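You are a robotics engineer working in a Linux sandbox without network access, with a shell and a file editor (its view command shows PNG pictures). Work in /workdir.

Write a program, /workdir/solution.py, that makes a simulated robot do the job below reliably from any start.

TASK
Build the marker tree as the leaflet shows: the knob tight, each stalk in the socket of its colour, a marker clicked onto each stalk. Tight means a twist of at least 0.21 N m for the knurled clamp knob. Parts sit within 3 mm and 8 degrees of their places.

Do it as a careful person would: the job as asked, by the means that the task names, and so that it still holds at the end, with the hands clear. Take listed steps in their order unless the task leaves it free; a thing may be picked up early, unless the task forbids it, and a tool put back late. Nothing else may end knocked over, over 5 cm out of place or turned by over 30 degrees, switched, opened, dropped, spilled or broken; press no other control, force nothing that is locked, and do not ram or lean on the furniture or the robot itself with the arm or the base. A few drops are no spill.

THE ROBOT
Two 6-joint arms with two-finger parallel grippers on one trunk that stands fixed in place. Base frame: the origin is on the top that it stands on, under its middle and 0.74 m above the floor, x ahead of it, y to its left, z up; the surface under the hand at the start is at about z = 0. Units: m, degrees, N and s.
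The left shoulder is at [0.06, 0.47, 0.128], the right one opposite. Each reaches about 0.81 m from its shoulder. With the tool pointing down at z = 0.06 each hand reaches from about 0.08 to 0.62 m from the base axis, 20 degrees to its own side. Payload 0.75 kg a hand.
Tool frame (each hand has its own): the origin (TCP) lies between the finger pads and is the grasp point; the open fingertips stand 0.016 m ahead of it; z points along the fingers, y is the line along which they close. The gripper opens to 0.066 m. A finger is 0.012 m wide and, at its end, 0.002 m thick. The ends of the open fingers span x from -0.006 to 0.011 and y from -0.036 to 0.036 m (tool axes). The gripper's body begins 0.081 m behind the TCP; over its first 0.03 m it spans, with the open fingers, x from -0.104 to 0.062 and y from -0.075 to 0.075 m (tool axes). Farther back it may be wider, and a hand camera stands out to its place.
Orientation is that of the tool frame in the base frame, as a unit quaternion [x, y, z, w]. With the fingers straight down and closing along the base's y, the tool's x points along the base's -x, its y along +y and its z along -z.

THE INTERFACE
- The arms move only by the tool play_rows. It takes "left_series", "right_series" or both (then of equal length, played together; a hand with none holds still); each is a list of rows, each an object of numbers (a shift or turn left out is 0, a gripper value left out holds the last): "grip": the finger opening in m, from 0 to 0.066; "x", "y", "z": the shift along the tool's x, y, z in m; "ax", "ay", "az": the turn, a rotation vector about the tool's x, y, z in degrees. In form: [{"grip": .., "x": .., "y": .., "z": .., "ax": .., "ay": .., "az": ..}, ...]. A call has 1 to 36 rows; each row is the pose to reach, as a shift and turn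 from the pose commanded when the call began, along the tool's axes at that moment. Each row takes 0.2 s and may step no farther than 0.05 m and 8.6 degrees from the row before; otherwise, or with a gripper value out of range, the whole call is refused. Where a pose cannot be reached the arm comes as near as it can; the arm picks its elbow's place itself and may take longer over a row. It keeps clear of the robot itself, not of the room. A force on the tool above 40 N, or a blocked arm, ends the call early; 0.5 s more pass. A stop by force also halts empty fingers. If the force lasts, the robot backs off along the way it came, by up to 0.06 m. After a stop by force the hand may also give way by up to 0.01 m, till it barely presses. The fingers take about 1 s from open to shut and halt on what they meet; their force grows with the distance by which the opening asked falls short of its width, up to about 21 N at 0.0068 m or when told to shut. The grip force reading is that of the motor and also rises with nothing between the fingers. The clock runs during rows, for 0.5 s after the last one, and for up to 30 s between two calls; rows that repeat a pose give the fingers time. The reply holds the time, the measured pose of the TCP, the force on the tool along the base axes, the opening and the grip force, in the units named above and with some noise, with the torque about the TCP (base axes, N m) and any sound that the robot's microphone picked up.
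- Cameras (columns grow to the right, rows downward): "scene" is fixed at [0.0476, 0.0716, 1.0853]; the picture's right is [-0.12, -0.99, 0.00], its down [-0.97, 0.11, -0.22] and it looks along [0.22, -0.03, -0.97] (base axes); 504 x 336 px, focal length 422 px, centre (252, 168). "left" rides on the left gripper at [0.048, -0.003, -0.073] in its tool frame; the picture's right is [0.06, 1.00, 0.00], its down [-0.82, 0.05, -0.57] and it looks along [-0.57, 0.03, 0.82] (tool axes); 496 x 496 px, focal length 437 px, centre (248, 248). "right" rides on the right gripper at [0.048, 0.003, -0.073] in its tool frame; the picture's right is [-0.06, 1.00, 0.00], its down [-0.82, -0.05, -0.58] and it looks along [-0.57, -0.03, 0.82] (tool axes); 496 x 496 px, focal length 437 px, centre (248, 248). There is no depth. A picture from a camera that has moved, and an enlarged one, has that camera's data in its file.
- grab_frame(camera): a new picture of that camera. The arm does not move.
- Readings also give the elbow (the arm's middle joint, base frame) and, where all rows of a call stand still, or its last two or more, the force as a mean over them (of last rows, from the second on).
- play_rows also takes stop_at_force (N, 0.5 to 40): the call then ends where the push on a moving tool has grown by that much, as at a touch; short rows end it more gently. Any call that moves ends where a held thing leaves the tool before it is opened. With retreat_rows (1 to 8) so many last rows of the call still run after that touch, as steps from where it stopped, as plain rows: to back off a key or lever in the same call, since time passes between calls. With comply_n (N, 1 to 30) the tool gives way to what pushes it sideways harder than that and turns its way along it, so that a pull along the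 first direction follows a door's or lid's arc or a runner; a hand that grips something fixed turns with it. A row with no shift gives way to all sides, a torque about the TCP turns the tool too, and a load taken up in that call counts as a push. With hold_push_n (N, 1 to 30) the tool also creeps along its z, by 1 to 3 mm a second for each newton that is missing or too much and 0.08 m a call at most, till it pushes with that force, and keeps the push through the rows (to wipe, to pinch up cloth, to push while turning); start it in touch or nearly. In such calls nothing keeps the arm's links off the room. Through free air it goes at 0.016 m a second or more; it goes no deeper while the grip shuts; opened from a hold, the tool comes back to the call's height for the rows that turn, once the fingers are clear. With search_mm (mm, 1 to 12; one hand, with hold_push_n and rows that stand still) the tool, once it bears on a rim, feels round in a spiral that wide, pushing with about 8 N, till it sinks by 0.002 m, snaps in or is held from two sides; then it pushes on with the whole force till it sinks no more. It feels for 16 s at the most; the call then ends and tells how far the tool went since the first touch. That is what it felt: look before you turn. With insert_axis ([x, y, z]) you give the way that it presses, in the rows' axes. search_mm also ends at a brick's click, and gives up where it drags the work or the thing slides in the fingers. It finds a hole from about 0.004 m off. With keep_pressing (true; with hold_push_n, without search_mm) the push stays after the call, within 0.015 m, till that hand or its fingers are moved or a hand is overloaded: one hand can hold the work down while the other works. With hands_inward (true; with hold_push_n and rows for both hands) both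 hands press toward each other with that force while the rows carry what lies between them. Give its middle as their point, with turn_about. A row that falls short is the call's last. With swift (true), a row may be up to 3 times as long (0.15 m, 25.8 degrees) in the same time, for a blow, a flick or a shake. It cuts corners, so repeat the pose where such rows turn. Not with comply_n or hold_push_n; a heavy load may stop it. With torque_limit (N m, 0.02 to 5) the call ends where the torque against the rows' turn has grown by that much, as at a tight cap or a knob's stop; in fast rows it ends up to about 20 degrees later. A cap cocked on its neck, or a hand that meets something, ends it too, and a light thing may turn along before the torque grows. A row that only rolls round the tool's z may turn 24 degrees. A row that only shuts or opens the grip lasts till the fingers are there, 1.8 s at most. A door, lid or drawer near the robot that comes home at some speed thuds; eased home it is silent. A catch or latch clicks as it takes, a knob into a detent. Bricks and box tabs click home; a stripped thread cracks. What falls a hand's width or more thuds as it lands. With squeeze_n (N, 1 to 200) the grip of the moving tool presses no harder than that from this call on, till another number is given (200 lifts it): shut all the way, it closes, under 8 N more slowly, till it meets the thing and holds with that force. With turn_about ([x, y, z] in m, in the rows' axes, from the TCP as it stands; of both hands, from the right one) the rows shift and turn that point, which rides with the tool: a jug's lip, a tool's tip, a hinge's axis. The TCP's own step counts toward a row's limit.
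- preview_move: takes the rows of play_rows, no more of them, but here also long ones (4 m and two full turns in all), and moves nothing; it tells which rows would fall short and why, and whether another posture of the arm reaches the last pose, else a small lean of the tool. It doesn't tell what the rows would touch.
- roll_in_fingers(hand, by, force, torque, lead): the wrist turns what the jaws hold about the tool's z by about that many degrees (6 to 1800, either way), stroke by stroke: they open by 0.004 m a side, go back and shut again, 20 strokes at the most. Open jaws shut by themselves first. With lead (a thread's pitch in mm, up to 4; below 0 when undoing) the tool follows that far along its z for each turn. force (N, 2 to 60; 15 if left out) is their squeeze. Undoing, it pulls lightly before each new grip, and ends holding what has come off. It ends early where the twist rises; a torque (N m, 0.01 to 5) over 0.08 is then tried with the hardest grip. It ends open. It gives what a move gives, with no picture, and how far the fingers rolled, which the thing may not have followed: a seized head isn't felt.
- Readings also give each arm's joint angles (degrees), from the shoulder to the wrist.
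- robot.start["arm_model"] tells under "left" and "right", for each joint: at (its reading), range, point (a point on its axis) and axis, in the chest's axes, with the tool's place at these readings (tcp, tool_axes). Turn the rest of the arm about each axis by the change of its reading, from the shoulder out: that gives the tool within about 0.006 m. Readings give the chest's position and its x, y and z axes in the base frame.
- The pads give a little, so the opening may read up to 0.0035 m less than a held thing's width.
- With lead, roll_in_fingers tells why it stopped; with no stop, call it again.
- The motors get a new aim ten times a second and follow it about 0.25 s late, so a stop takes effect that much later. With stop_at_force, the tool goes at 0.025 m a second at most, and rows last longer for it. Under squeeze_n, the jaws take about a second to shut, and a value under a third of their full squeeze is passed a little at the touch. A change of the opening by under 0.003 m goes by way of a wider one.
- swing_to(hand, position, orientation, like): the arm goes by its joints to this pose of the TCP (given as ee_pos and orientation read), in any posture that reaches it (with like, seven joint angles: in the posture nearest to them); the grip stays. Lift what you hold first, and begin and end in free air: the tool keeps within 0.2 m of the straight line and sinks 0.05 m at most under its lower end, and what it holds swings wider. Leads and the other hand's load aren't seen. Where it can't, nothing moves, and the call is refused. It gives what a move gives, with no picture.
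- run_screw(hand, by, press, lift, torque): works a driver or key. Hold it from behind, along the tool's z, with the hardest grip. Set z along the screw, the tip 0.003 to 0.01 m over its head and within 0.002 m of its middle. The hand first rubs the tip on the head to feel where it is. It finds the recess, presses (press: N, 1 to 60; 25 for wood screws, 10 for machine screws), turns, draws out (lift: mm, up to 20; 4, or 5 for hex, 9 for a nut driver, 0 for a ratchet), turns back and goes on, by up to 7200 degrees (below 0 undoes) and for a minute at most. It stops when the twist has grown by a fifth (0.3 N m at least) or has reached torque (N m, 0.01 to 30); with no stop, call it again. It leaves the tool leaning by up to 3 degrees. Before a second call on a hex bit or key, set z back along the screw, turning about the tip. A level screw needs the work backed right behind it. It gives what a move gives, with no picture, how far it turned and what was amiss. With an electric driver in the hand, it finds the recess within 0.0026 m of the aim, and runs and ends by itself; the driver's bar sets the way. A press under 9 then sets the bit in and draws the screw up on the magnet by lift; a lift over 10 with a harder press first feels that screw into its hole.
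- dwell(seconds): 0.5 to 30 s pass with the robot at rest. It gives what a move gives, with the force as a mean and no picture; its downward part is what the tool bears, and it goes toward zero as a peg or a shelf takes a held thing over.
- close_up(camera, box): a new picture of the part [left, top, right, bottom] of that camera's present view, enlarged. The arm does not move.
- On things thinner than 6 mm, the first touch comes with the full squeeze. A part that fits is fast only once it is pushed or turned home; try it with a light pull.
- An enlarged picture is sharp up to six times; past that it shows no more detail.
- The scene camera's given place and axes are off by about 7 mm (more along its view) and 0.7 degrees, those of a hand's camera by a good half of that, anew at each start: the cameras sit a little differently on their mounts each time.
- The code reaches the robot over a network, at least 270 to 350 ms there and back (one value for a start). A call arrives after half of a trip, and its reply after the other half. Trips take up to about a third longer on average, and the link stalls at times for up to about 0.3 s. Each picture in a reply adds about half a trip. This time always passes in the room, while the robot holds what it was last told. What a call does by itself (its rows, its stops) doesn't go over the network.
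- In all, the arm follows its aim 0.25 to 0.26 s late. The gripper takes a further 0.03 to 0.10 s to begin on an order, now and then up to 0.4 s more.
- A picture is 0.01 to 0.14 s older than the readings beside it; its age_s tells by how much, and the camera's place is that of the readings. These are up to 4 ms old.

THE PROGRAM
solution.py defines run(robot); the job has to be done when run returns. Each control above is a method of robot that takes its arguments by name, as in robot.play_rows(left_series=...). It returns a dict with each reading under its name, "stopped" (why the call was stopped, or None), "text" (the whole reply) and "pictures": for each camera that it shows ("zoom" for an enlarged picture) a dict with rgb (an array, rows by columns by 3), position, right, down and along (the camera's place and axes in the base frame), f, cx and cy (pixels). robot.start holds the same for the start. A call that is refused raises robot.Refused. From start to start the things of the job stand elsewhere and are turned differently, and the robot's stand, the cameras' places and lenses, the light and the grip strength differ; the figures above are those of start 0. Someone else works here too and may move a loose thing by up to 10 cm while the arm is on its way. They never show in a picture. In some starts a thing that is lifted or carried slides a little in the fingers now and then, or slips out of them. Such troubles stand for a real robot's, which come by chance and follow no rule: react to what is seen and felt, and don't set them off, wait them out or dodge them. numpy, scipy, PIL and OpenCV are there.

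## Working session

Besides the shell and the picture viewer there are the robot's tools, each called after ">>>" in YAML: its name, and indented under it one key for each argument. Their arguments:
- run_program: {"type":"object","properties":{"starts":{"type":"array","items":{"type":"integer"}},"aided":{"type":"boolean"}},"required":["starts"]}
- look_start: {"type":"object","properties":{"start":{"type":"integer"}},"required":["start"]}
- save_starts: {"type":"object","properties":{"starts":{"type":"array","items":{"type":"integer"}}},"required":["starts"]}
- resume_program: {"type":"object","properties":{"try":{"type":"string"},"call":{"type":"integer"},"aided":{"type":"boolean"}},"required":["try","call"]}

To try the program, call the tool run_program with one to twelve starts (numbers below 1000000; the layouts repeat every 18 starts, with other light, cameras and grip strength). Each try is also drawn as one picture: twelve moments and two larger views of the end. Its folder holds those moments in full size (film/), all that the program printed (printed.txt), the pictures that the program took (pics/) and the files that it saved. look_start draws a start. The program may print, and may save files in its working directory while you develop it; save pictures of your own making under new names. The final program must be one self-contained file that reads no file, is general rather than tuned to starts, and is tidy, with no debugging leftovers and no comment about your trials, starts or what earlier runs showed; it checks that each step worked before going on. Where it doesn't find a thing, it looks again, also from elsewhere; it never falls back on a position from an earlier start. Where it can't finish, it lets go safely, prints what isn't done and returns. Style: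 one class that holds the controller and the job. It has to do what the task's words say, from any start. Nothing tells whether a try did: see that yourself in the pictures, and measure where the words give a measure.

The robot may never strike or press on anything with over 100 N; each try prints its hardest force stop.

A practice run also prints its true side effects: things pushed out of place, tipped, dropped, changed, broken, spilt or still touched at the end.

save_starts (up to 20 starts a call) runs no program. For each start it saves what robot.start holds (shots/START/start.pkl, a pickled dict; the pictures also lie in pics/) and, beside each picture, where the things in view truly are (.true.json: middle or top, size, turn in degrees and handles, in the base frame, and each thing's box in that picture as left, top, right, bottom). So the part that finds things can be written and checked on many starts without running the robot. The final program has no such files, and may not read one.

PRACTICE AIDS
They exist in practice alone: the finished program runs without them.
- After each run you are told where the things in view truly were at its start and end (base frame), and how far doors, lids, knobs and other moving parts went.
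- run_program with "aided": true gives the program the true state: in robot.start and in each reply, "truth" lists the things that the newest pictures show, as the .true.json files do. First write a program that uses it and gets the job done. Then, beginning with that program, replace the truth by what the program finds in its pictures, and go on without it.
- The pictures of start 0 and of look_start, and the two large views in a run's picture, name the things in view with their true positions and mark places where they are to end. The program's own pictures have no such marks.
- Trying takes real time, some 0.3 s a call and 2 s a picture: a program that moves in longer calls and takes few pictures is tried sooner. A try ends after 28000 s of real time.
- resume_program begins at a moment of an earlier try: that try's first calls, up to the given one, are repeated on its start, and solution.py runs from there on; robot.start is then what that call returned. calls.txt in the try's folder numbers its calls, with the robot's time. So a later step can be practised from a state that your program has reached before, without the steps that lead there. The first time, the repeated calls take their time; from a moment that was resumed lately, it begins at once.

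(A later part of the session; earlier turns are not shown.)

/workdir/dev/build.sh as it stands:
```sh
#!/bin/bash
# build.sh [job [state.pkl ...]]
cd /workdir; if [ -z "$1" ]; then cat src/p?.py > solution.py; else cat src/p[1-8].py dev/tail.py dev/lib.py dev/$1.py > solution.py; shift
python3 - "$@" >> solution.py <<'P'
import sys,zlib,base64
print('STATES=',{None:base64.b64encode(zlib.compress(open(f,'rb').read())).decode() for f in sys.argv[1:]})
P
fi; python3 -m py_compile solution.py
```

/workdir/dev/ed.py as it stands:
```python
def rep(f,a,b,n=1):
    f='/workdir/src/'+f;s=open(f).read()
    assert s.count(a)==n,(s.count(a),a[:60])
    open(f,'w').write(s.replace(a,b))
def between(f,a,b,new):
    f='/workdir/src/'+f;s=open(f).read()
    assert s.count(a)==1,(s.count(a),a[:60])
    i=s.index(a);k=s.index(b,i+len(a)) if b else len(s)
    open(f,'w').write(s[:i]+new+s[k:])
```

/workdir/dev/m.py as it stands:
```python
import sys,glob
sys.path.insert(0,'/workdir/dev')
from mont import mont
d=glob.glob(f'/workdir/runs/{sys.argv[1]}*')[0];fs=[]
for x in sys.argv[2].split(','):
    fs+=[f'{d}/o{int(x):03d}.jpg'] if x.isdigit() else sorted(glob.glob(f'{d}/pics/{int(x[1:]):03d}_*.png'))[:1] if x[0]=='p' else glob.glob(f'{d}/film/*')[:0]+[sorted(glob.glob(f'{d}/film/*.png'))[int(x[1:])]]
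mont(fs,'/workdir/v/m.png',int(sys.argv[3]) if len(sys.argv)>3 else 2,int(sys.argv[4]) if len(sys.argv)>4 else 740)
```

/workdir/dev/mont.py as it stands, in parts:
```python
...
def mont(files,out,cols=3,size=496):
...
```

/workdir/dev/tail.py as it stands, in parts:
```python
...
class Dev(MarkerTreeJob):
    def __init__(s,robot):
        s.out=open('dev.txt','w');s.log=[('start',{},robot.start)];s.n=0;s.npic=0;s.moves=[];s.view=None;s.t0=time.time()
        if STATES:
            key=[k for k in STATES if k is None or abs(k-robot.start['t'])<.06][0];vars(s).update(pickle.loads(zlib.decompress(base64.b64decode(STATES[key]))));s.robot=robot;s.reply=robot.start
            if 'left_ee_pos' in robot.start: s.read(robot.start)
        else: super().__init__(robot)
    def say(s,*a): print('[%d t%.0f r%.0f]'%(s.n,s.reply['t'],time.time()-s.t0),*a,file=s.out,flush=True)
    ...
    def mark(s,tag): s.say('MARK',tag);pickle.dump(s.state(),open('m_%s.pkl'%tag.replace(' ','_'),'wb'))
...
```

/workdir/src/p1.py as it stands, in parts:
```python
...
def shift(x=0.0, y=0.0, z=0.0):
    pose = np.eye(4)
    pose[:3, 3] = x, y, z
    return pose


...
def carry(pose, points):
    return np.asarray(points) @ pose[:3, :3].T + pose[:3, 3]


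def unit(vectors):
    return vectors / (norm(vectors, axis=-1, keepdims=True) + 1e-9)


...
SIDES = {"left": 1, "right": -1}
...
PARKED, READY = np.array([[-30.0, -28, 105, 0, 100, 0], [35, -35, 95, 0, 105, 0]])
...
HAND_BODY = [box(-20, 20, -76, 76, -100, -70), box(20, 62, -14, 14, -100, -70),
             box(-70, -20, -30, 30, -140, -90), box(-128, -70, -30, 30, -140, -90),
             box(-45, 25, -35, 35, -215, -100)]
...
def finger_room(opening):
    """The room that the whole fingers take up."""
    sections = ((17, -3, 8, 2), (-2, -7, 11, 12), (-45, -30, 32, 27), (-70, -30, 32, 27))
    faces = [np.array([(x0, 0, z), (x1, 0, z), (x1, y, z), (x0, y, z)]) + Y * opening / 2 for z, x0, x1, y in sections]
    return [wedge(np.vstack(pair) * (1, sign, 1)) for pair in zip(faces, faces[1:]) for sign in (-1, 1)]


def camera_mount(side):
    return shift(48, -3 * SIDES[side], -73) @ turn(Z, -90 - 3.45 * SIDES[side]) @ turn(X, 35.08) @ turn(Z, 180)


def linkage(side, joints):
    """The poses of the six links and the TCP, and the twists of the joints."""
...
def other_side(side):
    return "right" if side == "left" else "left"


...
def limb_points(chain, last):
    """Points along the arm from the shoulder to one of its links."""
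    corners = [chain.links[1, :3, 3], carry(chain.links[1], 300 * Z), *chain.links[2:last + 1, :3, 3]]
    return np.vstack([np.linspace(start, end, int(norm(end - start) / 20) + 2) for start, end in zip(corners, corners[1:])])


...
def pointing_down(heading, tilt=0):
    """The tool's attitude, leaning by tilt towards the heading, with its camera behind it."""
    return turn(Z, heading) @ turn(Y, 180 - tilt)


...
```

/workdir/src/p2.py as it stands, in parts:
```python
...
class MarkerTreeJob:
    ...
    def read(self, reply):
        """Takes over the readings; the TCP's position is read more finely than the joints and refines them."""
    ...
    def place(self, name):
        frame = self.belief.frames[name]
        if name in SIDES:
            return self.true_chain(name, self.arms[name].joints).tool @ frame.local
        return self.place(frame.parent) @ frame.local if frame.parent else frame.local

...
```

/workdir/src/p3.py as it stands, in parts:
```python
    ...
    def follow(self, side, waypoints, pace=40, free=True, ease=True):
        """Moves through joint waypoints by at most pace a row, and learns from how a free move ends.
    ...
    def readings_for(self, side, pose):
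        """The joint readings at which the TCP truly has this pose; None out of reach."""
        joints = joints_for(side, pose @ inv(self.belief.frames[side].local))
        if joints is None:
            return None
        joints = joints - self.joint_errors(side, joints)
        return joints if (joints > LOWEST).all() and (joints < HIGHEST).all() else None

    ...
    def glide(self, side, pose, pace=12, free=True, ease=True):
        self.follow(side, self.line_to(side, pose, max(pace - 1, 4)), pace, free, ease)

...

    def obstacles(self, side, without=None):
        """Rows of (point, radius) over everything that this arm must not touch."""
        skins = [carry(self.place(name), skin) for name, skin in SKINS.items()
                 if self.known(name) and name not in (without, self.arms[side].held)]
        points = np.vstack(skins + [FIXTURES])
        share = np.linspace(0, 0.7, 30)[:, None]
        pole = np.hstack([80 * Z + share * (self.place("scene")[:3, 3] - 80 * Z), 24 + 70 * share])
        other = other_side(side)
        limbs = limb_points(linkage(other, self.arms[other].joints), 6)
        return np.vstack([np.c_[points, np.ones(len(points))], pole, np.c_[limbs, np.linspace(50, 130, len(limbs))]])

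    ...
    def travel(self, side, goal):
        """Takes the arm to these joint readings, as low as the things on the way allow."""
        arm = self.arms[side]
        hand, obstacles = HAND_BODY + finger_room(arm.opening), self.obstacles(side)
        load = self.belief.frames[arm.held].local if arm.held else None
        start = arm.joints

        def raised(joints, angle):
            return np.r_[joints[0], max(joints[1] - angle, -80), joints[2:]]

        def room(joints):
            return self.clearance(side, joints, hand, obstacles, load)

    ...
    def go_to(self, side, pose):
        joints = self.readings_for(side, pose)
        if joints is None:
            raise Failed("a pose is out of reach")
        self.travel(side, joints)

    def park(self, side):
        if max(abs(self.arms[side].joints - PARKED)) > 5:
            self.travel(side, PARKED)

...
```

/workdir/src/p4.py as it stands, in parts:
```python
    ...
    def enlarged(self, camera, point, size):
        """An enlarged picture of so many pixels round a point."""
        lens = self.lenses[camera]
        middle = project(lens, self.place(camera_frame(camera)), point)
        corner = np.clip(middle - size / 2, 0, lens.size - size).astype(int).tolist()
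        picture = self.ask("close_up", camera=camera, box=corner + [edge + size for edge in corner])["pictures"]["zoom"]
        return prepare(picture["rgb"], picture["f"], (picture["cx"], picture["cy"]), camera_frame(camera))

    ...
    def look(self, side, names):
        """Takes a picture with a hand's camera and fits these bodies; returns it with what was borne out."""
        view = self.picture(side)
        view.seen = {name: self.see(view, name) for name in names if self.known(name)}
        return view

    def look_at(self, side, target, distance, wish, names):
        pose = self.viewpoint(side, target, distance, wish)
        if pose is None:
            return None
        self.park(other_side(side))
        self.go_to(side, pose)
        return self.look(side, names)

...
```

View /workdir/start0/pics/000_scene.png

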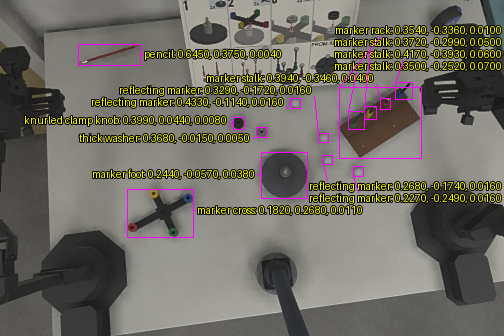

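```bash
cd /workdir && ls v pics runs/015_start0 && cat runs/015_start0/dev.txt | cut -c1-220 | tail -30; cat dev/t5.py; cat dev/mont.py
```

```text
pics:

runs/015_start0:
calls.txt
dev.txt
film
film.png
log.pkl
moves.pkl
o003.jpg
pics
printed.txt
s003.pkl
solution.py

v:
a.png
b.png
m.png
scenes0.png
scenes1.png
[2 t378 r7] move l 6 q [ 69.2  47.6  31.1   0.8 103.5  94.5] err [-0.01 -0.26  0.9   0.08 -0.78  0.04] [-0.1 -0.5 -2.1]
[3 t378 r8]   see l cross True sup 0.92 chi 3 [ 2.1  3.2  0.  -0.  -0.   2.9] [259.7 -50.5  50.1]
[3 t378 r8]   see l knob True sup 0.78 chi 1 [ 0.2  0.2  0.1  0.1 -0.1  0. ] [259.9 -50.3  69.3]
[3 t378 r9]   see l knob True sup 0.81 chi 0 [ 0.3  0.2  0.   0.2 -0.2  0. ] [260.  -50.3  69.1]
[3 t378 r9] Traceback (most recent call last):
  File "solution.py", line 1310, in run
    try: job(d)
         ~~~^^^
  File "solution.py", line 1346, in job
    side,seat=mount(d,c,'cross',ROUND(shift(*SOCKETS[c],6)),16,5,'stalk')
              ~~~~~^^^^^^^^^^^^^^^^^^^^^^^^^^^^^^^^^^^^^^^^^^^^^^^^^^^^^^
  File "solution.py", line 1320, in mount
    p=d.plan(name,goals,**kw);side=p.side;d.say('PLAN',name,side,p.cost,between(np.eye(4),p.grip))
                                   ^^^^^^
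AttributeError: 'NoneType' object has no attribute 'side'

[3 t378 r10] left offsets [-0.  -1.7  1.5 -1.2 -2.8  2.3] sag [ 0.    0.13 -0.18  0.22 -0.07  0.  ] cam [-1.9  2.   1.8  0.1 -0.   0. ] lag [ 0.    0.11  0.13 -0.02 -0.19 -0.07 -0.03 -0.2  -0.42 -0.1  -0.21 -0.02]
[3 t378 r10] right offsets [-0.1  1.5 -1.7 -2.  -0.6  2.9] sag [ 0.   -0.06 -0.06  0.11 -0.07  0.  ] cam [-0.9  0.4 -6.   0.3 -0.3 -0.2] lag [ 0.01  0.04  0.09  0.02 -0.02 -0.04  0.02 -0.09 -0.   -0.06 -0.01 -0.03]
[3 t378 r10] foot:[259.8 -50.4   0.9] cross:[259.7 -50.5  50.1] washer:[259.4 -50.3  59.7] knob:[259.9 -50.3  69.3] rack:[ 371.1 -333.    -0.2] leaflet:[497.4 -48.6  10.7] red:[ 412.1 -341.8    5.8] yellow:[ 389.2 -295.1
exec(open('/workdir/dev/t0.py').read())
def setup(s):
    j=MarkerTreeJob(SimpleNamespace(start=pickle.load(open(f'/workdir/shots/{s}/start.pkl','rb'))))
    for a in j.arms.values(): a.joints=PARKED.copy()
    m=iter(MARKERS);seen=[]
    for t in truth(s):
        x,y,z=np.array(t['centre'])*1000;T=shift(x,y)@turn(Z,t['yaw']);n=t['name']
        if any(n==a and abs(x-b)+abs(y-c)<5 for a,b,c in seen): continue
        seen.append((n,x,y))
        if n=='reflecting marker': j.anchor(next(m),T@(shift(z=z-16) if t['tilt']<30 else resting_poses(MARKERS[0])[1]),ON_TABLE)
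        elif 'cross' in n: j.anchor('cross',T@shift(-6.5,-4),ON_TABLE)
        elif n=='leaflet': j.anchor(n,T@shift(y=-96.5)@turn(X,60.3),ON_TABLE)
        elif n.split()[-1] in MODELS: j.anchor(n.split()[-1],T,ON_TABLE)
    j.fill_rack();return j
def show(j,n,goals,**kw):
    if not j.known(n): return f'{n[:3]}:?',None
    p=j.plan(n,goals,**kw)
    if p is None: return f'{n[:3]}:NONE',goals[0][1]
    g=j.best_goal(p.side,p.grip,goals,HAND_BODY+finger_room(opening_for(n)),j.obstacles(p.side,n))[1]
    return f'{n[:3]}:{p.side[0]}{np.degrees(np.arcsin(p.grip[2,0]*-1)):.0f}/{p.cost:.1f}',g
spin=lambda T:[(0,T@turn(Z,a)) for a in range(0,360,15)]
if __name__=='__main__':
  for s in map(int,sys.argv[1:]):
    j=setup(s);F=j.place('foot');out=[];t=time.time()
    goals=[F@shift(z=POST_TOP)@turn(Z,a) for a in range(0,360,90)]
    goals=[(max(0,max(norm(carry(g,(x,y,0))[:2]-(60,-470)) for x,y in SOCKETS.values())-560)/15,g) for g in goals]
    o,g=show(j,'cross',goals);out.append(o);C=g if g is not None else goals[0][1];j.anchor('cross',C,ON_TABLE)
    for n,T,kw in [('washer',C@shift(z=10),{}),('knob',C@shift(z=19),dict(upright=True))]+[(c,C@shift(*xy,6),{}) for c,xy in SOCKETS.items()]+[(m,C@shift(*xy,STALK_LENGTHS[c]),{}) for m,(c,xy) in zip(MARKERS,SOCKETS.items())]:
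        o,g=show(j,n,spin(T),**kw);out.append(o);j.anchor(n,T,ON_TABLE)
    print(s,*out,'%.0fs'%(time.time()-t),flush=True)
import sys,glob
from PIL import Image, ImageDraw
def mont(files,out,cols=3,size=496):
    rows=(len(files)+cols-1)//cols
    W=Image.new('RGB',(size*cols,size*rows))
    for i,f in enumerate(files):
        im=Image.open(f).convert('RGB') if isinstance(f,str) else Image.fromarray(f)
        k=size/max(im.size)
        if abs(k-1)>0.02: im=im.resize((int(im.size[0]*k),int(im.size[1]*k)),Image.LANCZOS)
        if isinstance(f,str): ImageDraw.Draw(im).text((3,3),f.split('/')[-1][:-4],fill=(255,255,0))
        W.paste(im,((i%cols)*size,(i//cols)*size))
    W.save(out)
if __name__=='__main__':
    run=sys.argv[1]
    d=glob.glob(f'/workdir/runs/{int(run):03d}_*')[0]
    fs=sorted(glob.glob(d+'/pics/*.png'))
    fs=[f for f in fs if not f.split('/')[-1].startswith('000')]
    sel=sys.argv[2] if len(sys.argv)>2 else ':'
    if ':' in sel:
        a=[int(x) if x else None for x in sel.split(':')]; fs=fs[slice(*a)]
    else:
        ns=[int(x) for x in sel.split(',')]; fs=[f for n in ns for f in fs if int(f.split('/')[-1].split('_')[0])==n]
    cols=int(sys.argv[3]) if len(sys.argv)>3 else 3
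    size=int(sys.argv[4]) if len(sys.argv)>4 else 496
    print(len(fs)); mont(fs,'/workdir/v/m.png',cols,size)
```

```bash
cd /workdir && export OMP_NUM_THREADS=1 OPENBLAS_NUM_THREADS=1 && PYTHONPATH=$PYTHONPATH:/workdir/dev python3 - <<'E'
from ed import *
rep('p3.py','''    def obstacles(self, side, without=None):
        """Rows of (point, radius) over everything that this arm must not touch."""''','''    def obstacles(self, side, without=None, other_joints=PARKED):
        """Rows of (point, radius) over everything that this arm must not touch."""''')
rep('p3.py','''        other = other_side(side)
        limbs = limb_points(linkage(other, self.arms[other].joints), 6)
''','''        limbs = limb_points(linkage(other_side(side), other_joints), 6)
''')
rep('p3.py','''        hand, obstacles = HAND_BODY + finger_room(arm.opening), self.obstacles(side)
        load =''','''        hand = HAND_BODY + finger_room(arm.opening)
        obstacles = self.obstacles(side, other_joints=self.arms[other_side(side)].joints)
        load =''')
E
dev/build.sh j3 runs/013_start0/m_snug.pkl
```

```text
(no output)
```

>>> resume_program:
  try: "013_start0"
  call: 183
  aided: true

```text
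start 0: the program ran to its end; ended at 408 s after 17 calls; force stops 0; side effects: mt red is still touched; picture: runs/016_start0/film.png
truly, at the start (base frame, m): marker foot middle [0.244, -0.057, 0.038], turned 165.0 degrees; marker cross middle [0.182, 0.268, 0.011], turned 111.0 degrees; thick washer middle [0.368, -0.015, 0.005], turned 161.0 degrees; marker stalk middle [0.394, -0.346, 0.04], turned -64.0 degrees; marker stalk middle [0.35, -0.252, 0.07], turned -64.0 degrees; marker stalk middle [0.417, -0.393, 0.06], turned -64.0 degrees; marker stalk middle [0.372, -0.299, 0.05], turned -64.0 degrees; knurled clamp knob middle [0.399, 0.044, 0.008], turned 118.0 degrees; reflecting marker middle [0.268, -0.174, 0.016], turned 120.0 degrees; reflecting marker middle [0.329, -0.172, 0.016], turned 153.0 degrees; reflecting marker middle [0.433, -0.114, 0.016], turned 125.0 degrees; reflecting marker middle [0.227, -0.249, 0.016], turned 24.0 degrees; marker rack middle [0.354, -0.336, 0.01], turned -64.0 degrees; pencil middle [0.645, 0.375, 0.004], turned -78.0 degrees
truly, at the end (base frame, m): marker foot middle [0.246, -0.054, 0.038], turned 168.0 degrees; marker cross middle [0.253, -0.052, 0.061], turned -14.0 degrees; thick washer middle [0.245, -0.054, 0.064], turned 149.0 degrees; marker stalk middle [0.395, -0.346, 0.066], turned -64.0 degrees; marker stalk middle [0.35, -0.252, 0.07], turned -64.0 degrees; marker stalk middle [0.417, -0.392, 0.06], turned -64.0 degrees; marker stalk middle [0.372, -0.299, 0.05], turned -64.0 degrees; knurled clamp knob middle [0.246, -0.054, 0.077], turned 48.0 degrees; reflecting marker middle [0.268, -0.174, 0.016], turned 120.0 degrees; reflecting marker middle [0.329, -0.172, 0.016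], turned 153.0 degrees; reflecting marker middle [0.433, -0.114, 0.016], turned 125.0 degrees; reflecting marker middle [0.227, -0.249, 0.016], turned 24.0 degrees; marker rack middle [0.354, -0.336, 0.01], turned -64.0 degrees; tape measure middle [0.625, -0.575, 0.033], turned -70.0 degrees; leaflet middle [0.581, -0.06, 0.133], turned -92.0 degrees
Traceback (most recent call last):
  File "solution.py", line 1310, in run
    try: job(d)
         ~~~^^^
  File "solution.py", line 1346, in job
    side,seat=mount(d,c,'cross',ROUND(shift(*SOCKETS[c],6)),16,5,'stalk')
              ~~~~~^^^^^^^^^^^^^^^^^^^^^^^^^^^^^^^^^^^^^^^^^^^^^^^^^^^^^^
  File "solution.py", line 1321, in mount
    d.take(name,p);tr(d,key);d.say('open',d.arms[side].opening,between(inv(p.grip),d.belief.frames[name].local))
    ~~~~~~^^^^^^^^
  File "solution.py", line 1221, in take
    self.confirm(side, name)
    ~~~~~~~~~~~~^^^^^^^^^^^^
  File "solution.py", line 1197, in confirm
    raise Failed(f"the {name} is not where it was")
<run_path>.Failed: the red is not where it was
```

```bash
cd /workdir && cut -c1-230 runs/016_start0/dev.txt | head -40; ls runs/016_start0; python3 dev/m.py 016 $(ls runs/016_start0/o*.jpg | sed 's/.*o0*//;s/.jpg//' | tail -4 | paste -sd,) 2 740
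```

```text
[2 t378 r5] move l 6 q [ 69.2  47.6  31.1   0.8 103.5  94.5] err [-0.01 -0.33  0.01 -0.12  0.11 -0.06] [0.2 0.6 3.1]
[3 t378 r7]   see l cross True sup 0.90 chi 3 [ 1.7  3.5 -0.4 -0.  -0.   2.8] [259.4 -50.1  50.1]
[3 t378 r7]   see l knob True sup 0.83 chi 2 [ 0.3  0.1 -0.1  0.2 -0.2  0. ] [259.8 -50.   69.1]
[3 t378 r7]   see l knob True sup 0.82 chi 1 [ 0.4  0.2 -0.2  0.3 -0.3  0.1] [259.8 -50.   69. ]
[3 t378 r8] PLAN red right 2.299908321080633 [  2.5  -0.   42.    0.  180.   -0. ]
[4 t387 r15] move l 1 q [-30. -28. 105.   0. 100.   0.] err [ 0.26  0.15 -0.39  0.06  0.35  0.2 ] [ 0.7 -1.   1.5]
[6 t392 r19] move r 1 q [ 19.6   3.6 101.1   2.4  76.5  80.4] err [ 0.7   0.26  0.05 -0.37 -0.48  0.33] [ 0.2  3.4 -2. ]
[7 t392 r21]   see r red False sup 0.08 chi 2 [ 0.  0. -0.  0.  0.  0.] [ 412.1 -341.8    5.9]
[7 t392 r21]   see r red True sup 0.89 chi 6 [ 6.4 -8.4  0.8 -0.5 -0.9 -3.4] [ 407.5 -350.9    6. ]
[8 t396 r24] move r 1 q [ 19.2   7.  110.9   1.2  63.7  83.9] err [ 0.22  0.32 -0.12 -0.   -0.21  0.11] [ 0.6  1.7 -1.4]
[9 t396 r25]   see r red True sup 0.91 chi 6 [-0.9  0.7  0.7  0.  -0.3  0.2] [ 407.7 -350.1    6.2]
[10 t398 r26] move r 3 q [ 19.5   9.4 113.    0.9  59.2  84.3] err [-0.04  0.13 -0.24  0.26  0.17 -0.26] [0.5 0.7 0.2]
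[11 t398 r28]   see r red True sup 0.82 chi 1 [-0.1  0.1 -0.2 -0.  -0.   0. ] [ 407.7 -350.     6.2]
[11 t398 r28]   see r red True sup 0.83 chi 1 [-0.1  0.1 -0.3 -0.  -0.1  0.2] [ 407.8 -349.9    6.1]
[12 t401 r30] steer [-0.5 -0.6 -5.4 -0.2 -0.1 -0.1] -> [-0.1  1.5 -0.3  0.3 -0.1 -0.1]
[13 t402 r30] steer [-0.1  1.5 -0.3  0.3 -0.1 -0.1] -> [ 0.6 -0.4  1.3 -0.3 -0.1  0.3]
[14 t403 r31] steer [ 0.6 -0.4  1.3 -0.3 -0.1  0.3] -> [ 0.7 -0.2  1.5 -0.3 -0.   0.3]
[16 t407 r36] move r 6 q [ 19.4   7.3 111.3   1.1  62.9  84.3] err [-0.01  0.39 -0.26 -0.16 -0.06  0.1 ] [ 1.5 -0.1 -1.3]
[17 t407 r38]   see r red False sup 0.58 chi 1 [ 0. -0. -0. -0. -0.  0.] [ 408.6 -350.5   32.8]
[17 t407 r39]   see r red False sup 0.59 chi 0 [ 0. -0. -0. -0. -0.  0.] [ 408.6 -350.5   32.8]
[17 t407 r39] Traceback (most recent call last):
  File "solution.py", line 1310, in run
    try: job(d)
         ~~~^^^
  File "solution.py", line 1346, in job
    side,seat=mount(d,c,'cross',ROUND(shift(*SOCKETS[c],6)),16,5,'stalk')
              ~~~~~^^^^^^^^^^^^^^^^^^^^^^^^^^^^^^^^^^^^^^^^^^^^^^^^^^^^^^
  File "solution.py", line 1321, in mount
    d.take(name,p);tr(d,key);d.say('open',d.arms[side].opening,between(inv(p.grip),d.belief.frames[name].local))
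    ~~~~~~^^^^^^^^
  File "solution.py", line 1221, in take
    self.confirm(side, name)
    ~~~~~~~~~~~~^^^^^^^^^^^^
  File "solution.py", line 1197, in confirm
    raise Failed(f"the {name} is not where it was")
<run_path>.Failed: the red is not where it was

[17 t407 r39] left offsets [-0.  -1.7  1.5 -1.2 -2.8  2.2] sag [ 0.    0.12 -0.18  0.23 -0.05  0.  ] cam [-1.9  2.   1.8  0.1 -0.   0. ] lag [ 0.05  0.13 -0.04 -0.01  0.   -0.03  0.02 -0.16 -0.44 -0.08 -0.26  0.02]
[17 t407 r39] right offsets [-0.1  1.4 -1.4 -2.  -0.8  2.9] sag [ 0.   -0.05 -0.12  0.04 -0.09  0.  ] cam [-0.9  0.6 -6.1  0.3 -0.3 -0.2] lag [ 0.16  0.18  0.03 -0.   -0.12  0.   -0.03 -0.23  0.08  0.07 -0.11 -0.06]
[17 t407 r39] foot:[259.6 -50.    0.9] cross:[259.5 -50.1  50.1] washer:[259.2 -49.9  59.6] knob:[259.8 -50.   69.1] rack:[ 367.2 -338.8   -0.2] leaflet:[497.4 -48.6  10.6] red:[ 408.6 -350.5   32.8] yellow:[ 387.5 -302.     5.9] 
calls.txt
dev.txt
film
film.png
log.pkl
moves.pkl
o003.jpg
o007.jpg
o009.jpg
o011.jpg
o017.jpg
pics
printed.txt
s003.pkl
s007.pkl
s009.pkl
s011.pkl
s017.pkl
solution.py
```

View /workdir/v/m.png

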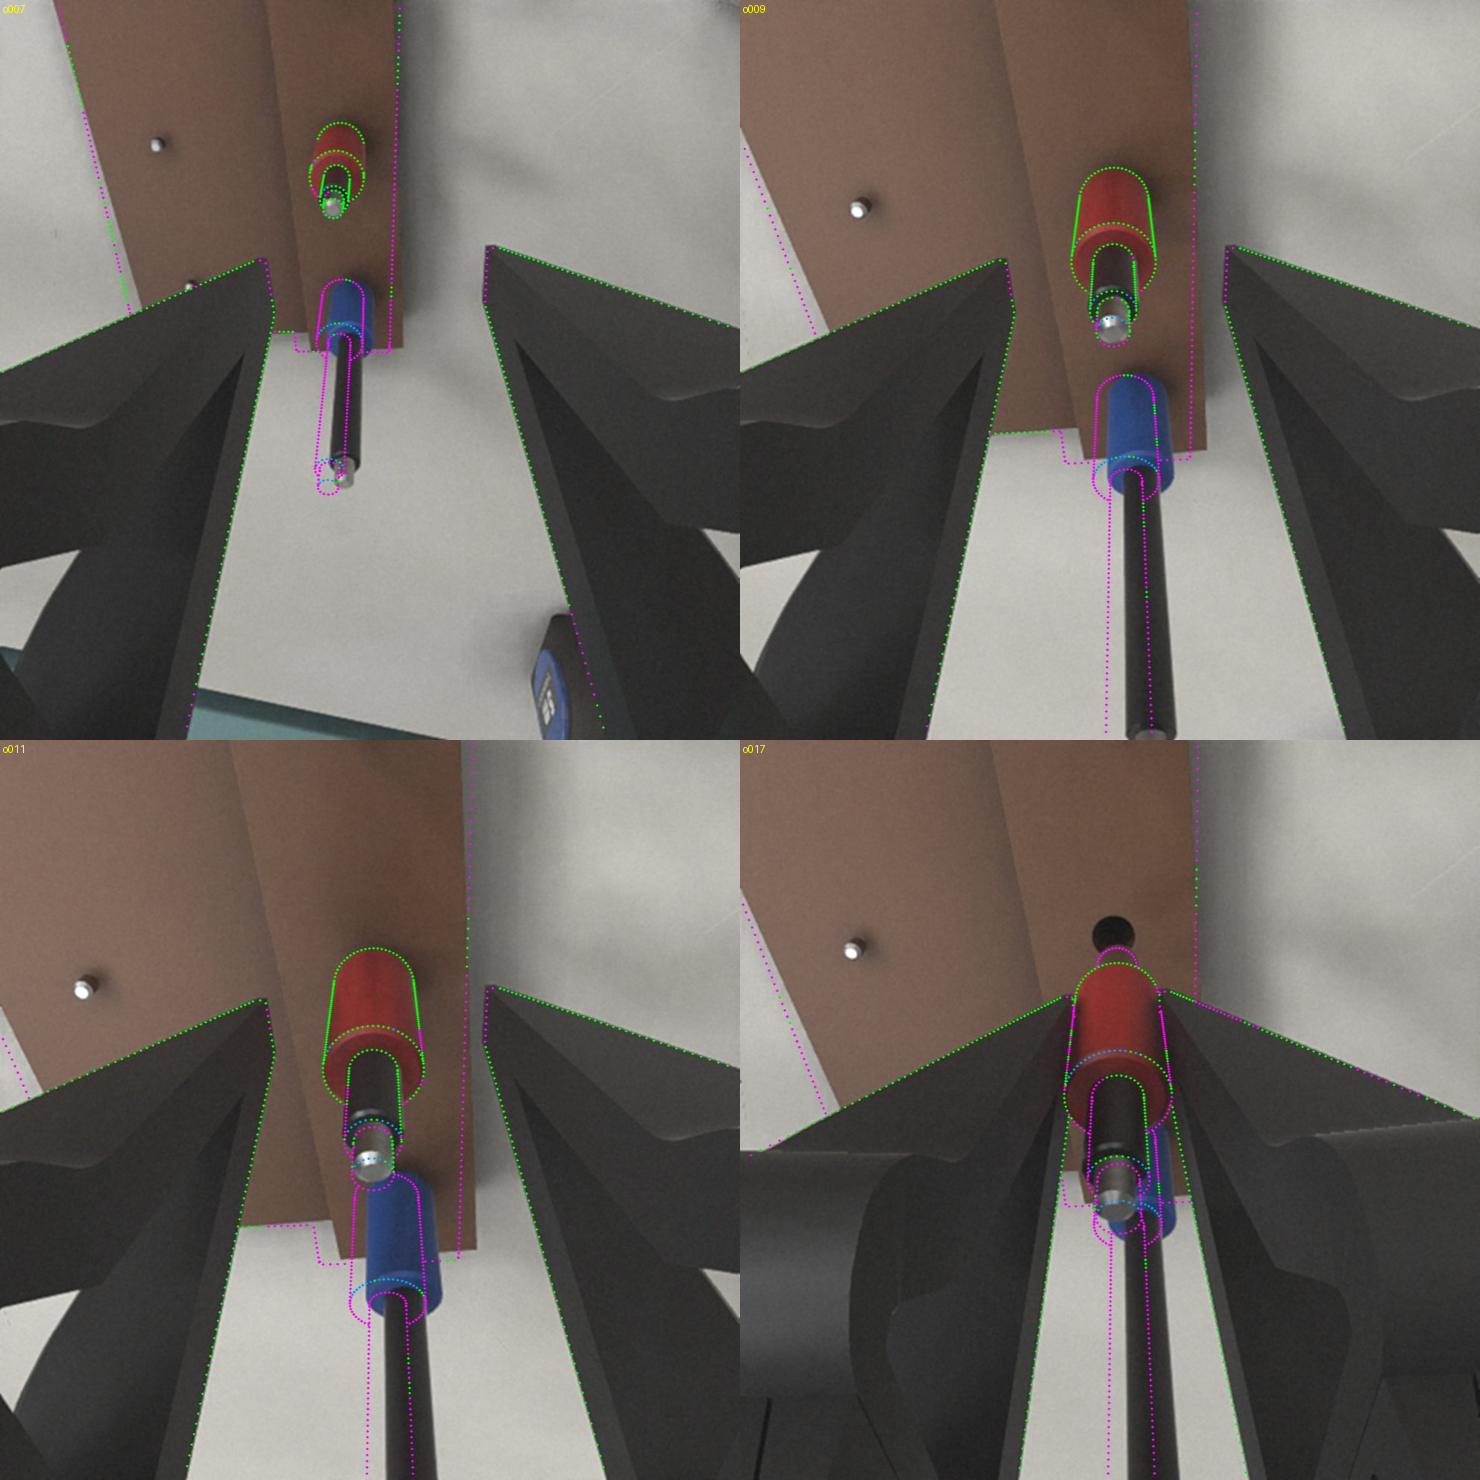

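```bash
cd /workdir && python3 - <<'E'
import json,glob
T={}
for f in glob.glob('shots/0/pics/*.true.json'):
    for t in json.load(open(f))['things']: T[(t['name'],tuple(t['centre']))]=t
for t in T.values(): print({k:v for k,v in t.items() if k!='box'})
E
ls runs/002_start13/pics runs/003_start13/pics | head -80
```

```text
{'name': 'marker foot', 'centre': [0.244, -0.057, 0.038], 'size': [0.12, 0.12, 0.076], 'yaw': 165.0, 'tilt': 0, 'foot_top_z': [0.0, 0.076]}
{'name': 'marker cross', 'centre': [0.182, 0.268, 0.011], 'size': [0.179, 0.134, 0.022], 'yaw': 111.0, 'tilt': 0, 'foot_top_z': [0.0, 0.022]}
{'name': 'thick washer', 'centre': [0.368, -0.015, 0.005], 'size': [0.028, 0.027, 0.009], 'yaw': 161.0, 'tilt': 0, 'foot_top_z': [0.0, 0.009]}
{'name': 'marker stalk', 'centre': [0.394, -0.346, 0.04], 'size': [0.015, 0.015, 0.068], 'yaw': -64.0, 'tilt': 0, 'foot_top_z': [0.006, 0.075]}
{'name': 'marker stalk', 'centre': [0.35, -0.252, 0.07], 'size': [0.015, 0.015, 0.128], 'yaw': -64.0, 'tilt': 0, 'foot_top_z': [0.006, 0.135]}
{'name': 'marker stalk', 'centre': [0.417, -0.393, 0.06], 'size': [0.015, 0.015, 0.109], 'yaw': -64.0, 'tilt': 0, 'foot_top_z': [0.006, 0.115]}
{'name': 'marker stalk', 'centre': [0.372, -0.299, 0.05], 'size': [0.015, 0.015, 0.089], 'yaw': -64.0, 'tilt': 0, 'foot_top_z': [0.006, 0.095]}
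{'name': 'knurled clamp knob', 'centre': [0.399, 0.044, 0.008], 'size': [0.03, 0.03, 0.016], 'yaw': 118.0, 'tilt': 0, 'foot_top_z': [0.0, 0.016]}
{'name': 'reflecting marker', 'centre': [0.268, -0.174, 0.016], 'size': [0.025, 0.025, 0.033], 'yaw': 120.0, 'tilt': 0, 'foot_top_z': [0.0, 0.033]}
{'name': 'reflecting marker', 'centre': [0.329, -0.172, 0.016], 'size': [0.025, 0.025, 0.033], 'yaw': 153.0, 'tilt': 0, 'foot_top_z': [0.0, 0.033]}
{'name': 'reflecting marker', 'centre': [0.433, -0.114, 0.016], 'size': [0.025, 0.025, 0.033], 'yaw': 125.0, 'tilt': 0, 'foot_top_z': [0.0, 0.033]}
{'name': 'reflecting marker', 'centre': [0.227, -0.249, 0.016], 'size': [0.025, 0.025, 0.033], 'yaw': 24.0, 'tilt': 0, 'foot_top_z': [0.0, 0.033]}
{'name': 'marker rack', 'centre': [0.354, -0.336, 0.01], 'size': [0.204, 0.1, 0.02], 'yaw': -64.0, 'tilt': 0, 'foot_top_z': [0.0, 0.02]}
{'name': 'pencil', 'centre': [0.645, 0.375, 0.004], 'size': [0.172, 0.008, 0.008], 'yaw': -78.0, 'tilt': 0, 'foot_top_z': [0.0, 0.008]}
runs/002_start13/pics:
000_left.json
000_left.png
000_right.json
000_right.png
000_scene.json
000_scene.png
001_zoom.json
001_zoom.png
002_zoom.json
002_zoom.png
003_zoom.json
003_zoom.png
004_zoom.json
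004_zoom.png
005_zoom.json
005_zoom.png
006_zoom.json
006_zoom.png
007_zoom.json
007_zoom.png

runs/003_start13/pics:
000_left.json
000_left.png
000_right.json
000_right.png
000_scene.json
000_scene.png
003_left.json
003_left.png
076_left.json
076_left.png
079_left.json
079_left.png
081_left.json
081_left.png
084_left.json
084_left.png
089_left.json
089_left.png
091_left.json
091_left.png
092_zoom.json
092_zoom.png
093_zoom.json
093_zoom.png
094_scene.json
094_scene.png
```

```bash
cd /workdir && tail -3 runs/016_start0/calls.txt | cut -c1-200; cat > dev/j4.py <<'E'
def job(d):
    d.glide('right',shift(z=60)@d.place('right'))
    d.go_to('right',shift(330,-130,200)@pointing_down(90))
    P=d.place('red');tgt=carry(P,25*Z)
    for head,tilt in ((-60,55),(-100,50)):
        eye=camera_mount('left');sight=carry(eye,170*unit(Z-0.2*Y))
        pose=shift(*tgt)@pointing_down(head,tilt)@shift(*-sight)
        d.say(d.readings_for('left',pose))
        j=d.readings_for('left',pose)
        if j is None: continue
        d.follow('left',[READY,j] if head==-60 else [j]);v=d.look('left',['red']);d.enlarged('left',tgt,240);d.enlarged('left',carry(d.place('red'),8*Z),90)
    d.park('left')
    d.mark('side')
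    d.look_at('left',carry(d.place('leaflet'),(-100,150,0)),330,pointing_down(0,30),['leaflet'])
    d.look_at('left',carry(d.place('leaflet'),(0,150,0)),330,pointing_down(-30,30),['leaflet'])
E
dev/build.sh j4 runs/016_start0/s017.pkl
```

```text
198 404.4 s play_rows
199 407.2 s play_rows
200 407.5 s grab_frame
```

>>> resume_program:
  try: "016_start0"
  call: 200
  aided: true

```text
start 0: the program ran to its end; ended at 425 s after 4 calls; force stops 0; side effects: mt red is still touched; picture: runs/017_start0/film.png
truly, at the start (base frame, m): marker foot middle [0.244, -0.057, 0.038], turned 165.0 degrees; marker cross middle [0.182, 0.268, 0.011], turned 111.0 degrees; thick washer middle [0.368, -0.015, 0.005], turned 161.0 degrees; marker stalk middle [0.394, -0.346, 0.04], turned -64.0 degrees; marker stalk middle [0.35, -0.252, 0.07], turned -64.0 degrees; marker stalk middle [0.417, -0.393, 0.06], turned -64.0 degrees; marker stalk middle [0.372, -0.299, 0.05], turned -64.0 degrees; knurled clamp knob middle [0.399, 0.044, 0.008], turned 118.0 degrees; reflecting marker middle [0.268, -0.174, 0.016], turned 120.0 degrees; reflecting marker middle [0.329, -0.172, 0.016], turned 153.0 degrees; reflecting marker middle [0.433, -0.114, 0.016], turned 125.0 degrees; reflecting marker middle [0.227, -0.249, 0.016], turned 24.0 degrees; marker rack middle [0.354, -0.336, 0.01], turned -64.0 degrees; pencil middle [0.645, 0.375, 0.004], turned -78.0 degrees
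truly, at the end (base frame, m): marker foot middle [0.246, -0.054, 0.038], turned 168.0 degrees; marker cross middle [0.253, -0.052, 0.061], turned -14.0 degrees; thick washer middle [0.245, -0.054, 0.064], turned 149.0 degrees; marker stalk middle [0.318, -0.135, 0.193], turned 94.0 degrees; marker stalk middle [0.35, -0.252, 0.07], turned -64.0 degrees; marker stalk middle [0.417, -0.392, 0.06], turned -64.0 degrees; marker stalk middle [0.372, -0.299, 0.05], turned -64.0 degrees; knurled clamp knob middle [0.246, -0.054, 0.077], turned 48.0 degrees; reflecting marker middle [0.268, -0.174, 0.016], turned 120.0 degrees; reflecting marker middle [0.329, -0.172, 0.016], turned 153.0 degrees; reflecting marker middle [0.433, -0.114, 0.016], turned 125.0 degrees; reflecting marker middle [0.227, -0.249, 0.016], turned 24.0 degrees; marker rack middle [0.354, -0.336, 0.01], turned -64.0 degrees; leaflet middle [0.581, -0.06, 0.133], turned -92.0 degrees
Traceback (most recent call last):
  File "solution.py", line 1310, in run
    try: job(d)
         ~~~^^^
  File "solution.py", line 1350, in job
    d.follow('left',[READY,j] if head==-60 else [j]);v=d.look('left',['red']);d.enlarged('left',tgt,240);d.enlarged('left',carry(d.place('red'),8*Z),90)
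                                                                              ~~~~~~~~~~^^^^^^^^^^^^^^^^
  File "solution.py", line 1285, in enlarged
    def enlarged(s,*a): return s.keep(super().enlarged(*a))
                                      ~~~~~~~~~~~~~~~~^^^^
  File "solution.py", line 1091, in enlarged
    lens = self.lenses[camera]
           ^^^^^^^^^^^
AttributeError: 'Dev' object has no attribute 'lenses'
```

```bash
cd /workdir && python3 - <<'E'
s=open('dev/tail.py').read()
s=s.replace("            if 'left_ee_pos' in robot.start: s.read(robot.start)","            if 'left_ee_pos' in robot.start: s.read(robot.start)\n            if not hasattr(s,'lenses'): s.lenses={c:SimpleNamespace(focal=437,centre=np.array([248,248]),size=np.array([496,496])) for c in SIDES}")
open('dev/tail.py','w').write(s)
E
dev/build.sh j4 runs/016_start0/s017.pkl
```

```text
(no output)
```

>>> resume_program:
  try: "016_start0"
  call: 200
  aided: true

```text
start 0: the program ran to its end; ended at 456 s after 16 calls; force stops 0; side effects: mt red is still touched; picture: runs/018_start0/film.png
truly, at the start (base frame, m): marker foot middle [0.244, -0.057, 0.038], turned 165.0 degrees; marker cross middle [0.182, 0.268, 0.011], turned 111.0 degrees; thick washer middle [0.368, -0.015, 0.005], turned 161.0 degrees; marker stalk middle [0.394, -0.346, 0.04], turned -64.0 degrees; marker stalk middle [0.35, -0.252, 0.07], turned -64.0 degrees; marker stalk middle [0.417, -0.393, 0.06], turned -64.0 degrees; marker stalk middle [0.372, -0.299, 0.05], turned -64.0 degrees; knurled clamp knob middle [0.399, 0.044, 0.008], turned 118.0 degrees; reflecting marker middle [0.268, -0.174, 0.016], turned 120.0 degrees; reflecting marker middle [0.329, -0.172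, 0.016], turned 153.0 degrees; reflecting marker middle [0.433, -0.114, 0.016], turned 125.0 degrees; reflecting marker middle [0.227, -0.249, 0.016], turned 24.0 degrees; marker rack middle [0.354, -0.336, 0.01], turned -64.0 degrees; pencil middle [0.645, 0.375, 0.004], turned -78.0 degrees
truly, at the end (base frame, m): marker foot middle [0.246, -0.054, 0.038], turned 168.0 degrees; marker cross middle [0.253, -0.052, 0.061], turned -14.0 degrees; marker stalk middle [0.242, -0.578, 0.282], turned -30.0 degrees; marker stalk middle [0.35, -0.252, 0.07], turned -64.0 degrees; marker stalk middle [0.417, -0.392, 0.06], turned -64.0 degrees; marker stalk middle [0.372, -0.299, 0.05], turned -64.0 degrees; knurled clamp knob middle [0.246, -0.054, 0.077], turned 48.0 degrees; reflecting marker middle [0.268, -0.174, 0.016], turned 120.0 degrees; reflecting marker middle [0.329, -0.172, 0.016], turned 153.0 degrees; reflecting marker middle [0.433, -0.114, 0.016], turned 125.0 degrees; reflecting marker middle [0.227, -0.249, 0.016], turned 24.0 degrees; leaflet middle [0.581, -0.06, 0.133], turned -92.0 degrees; marker rack middle [0.354, -0.336, 0.01], turned -64.0 degrees
```

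```bash
cd /workdir && ls runs/018_start0/pics | grep png; python3 - <<'E'
import sys,glob
sys.path.insert(0,'dev')
from mont import mont
fs=sorted(glob.glob('runs/018_start0/pics/*.png'))
fs=[f for f in fs if not f.split('/')[-1].startswith('000')]
mont(fs[-8:],'v/m.png',4,496)
E
```

```text
240_right.png
244_left.png
245_zoom.png
246_zoom.png
249_left.png
250_zoom.png
251_zoom.png
255_left.png
258_left.png
```

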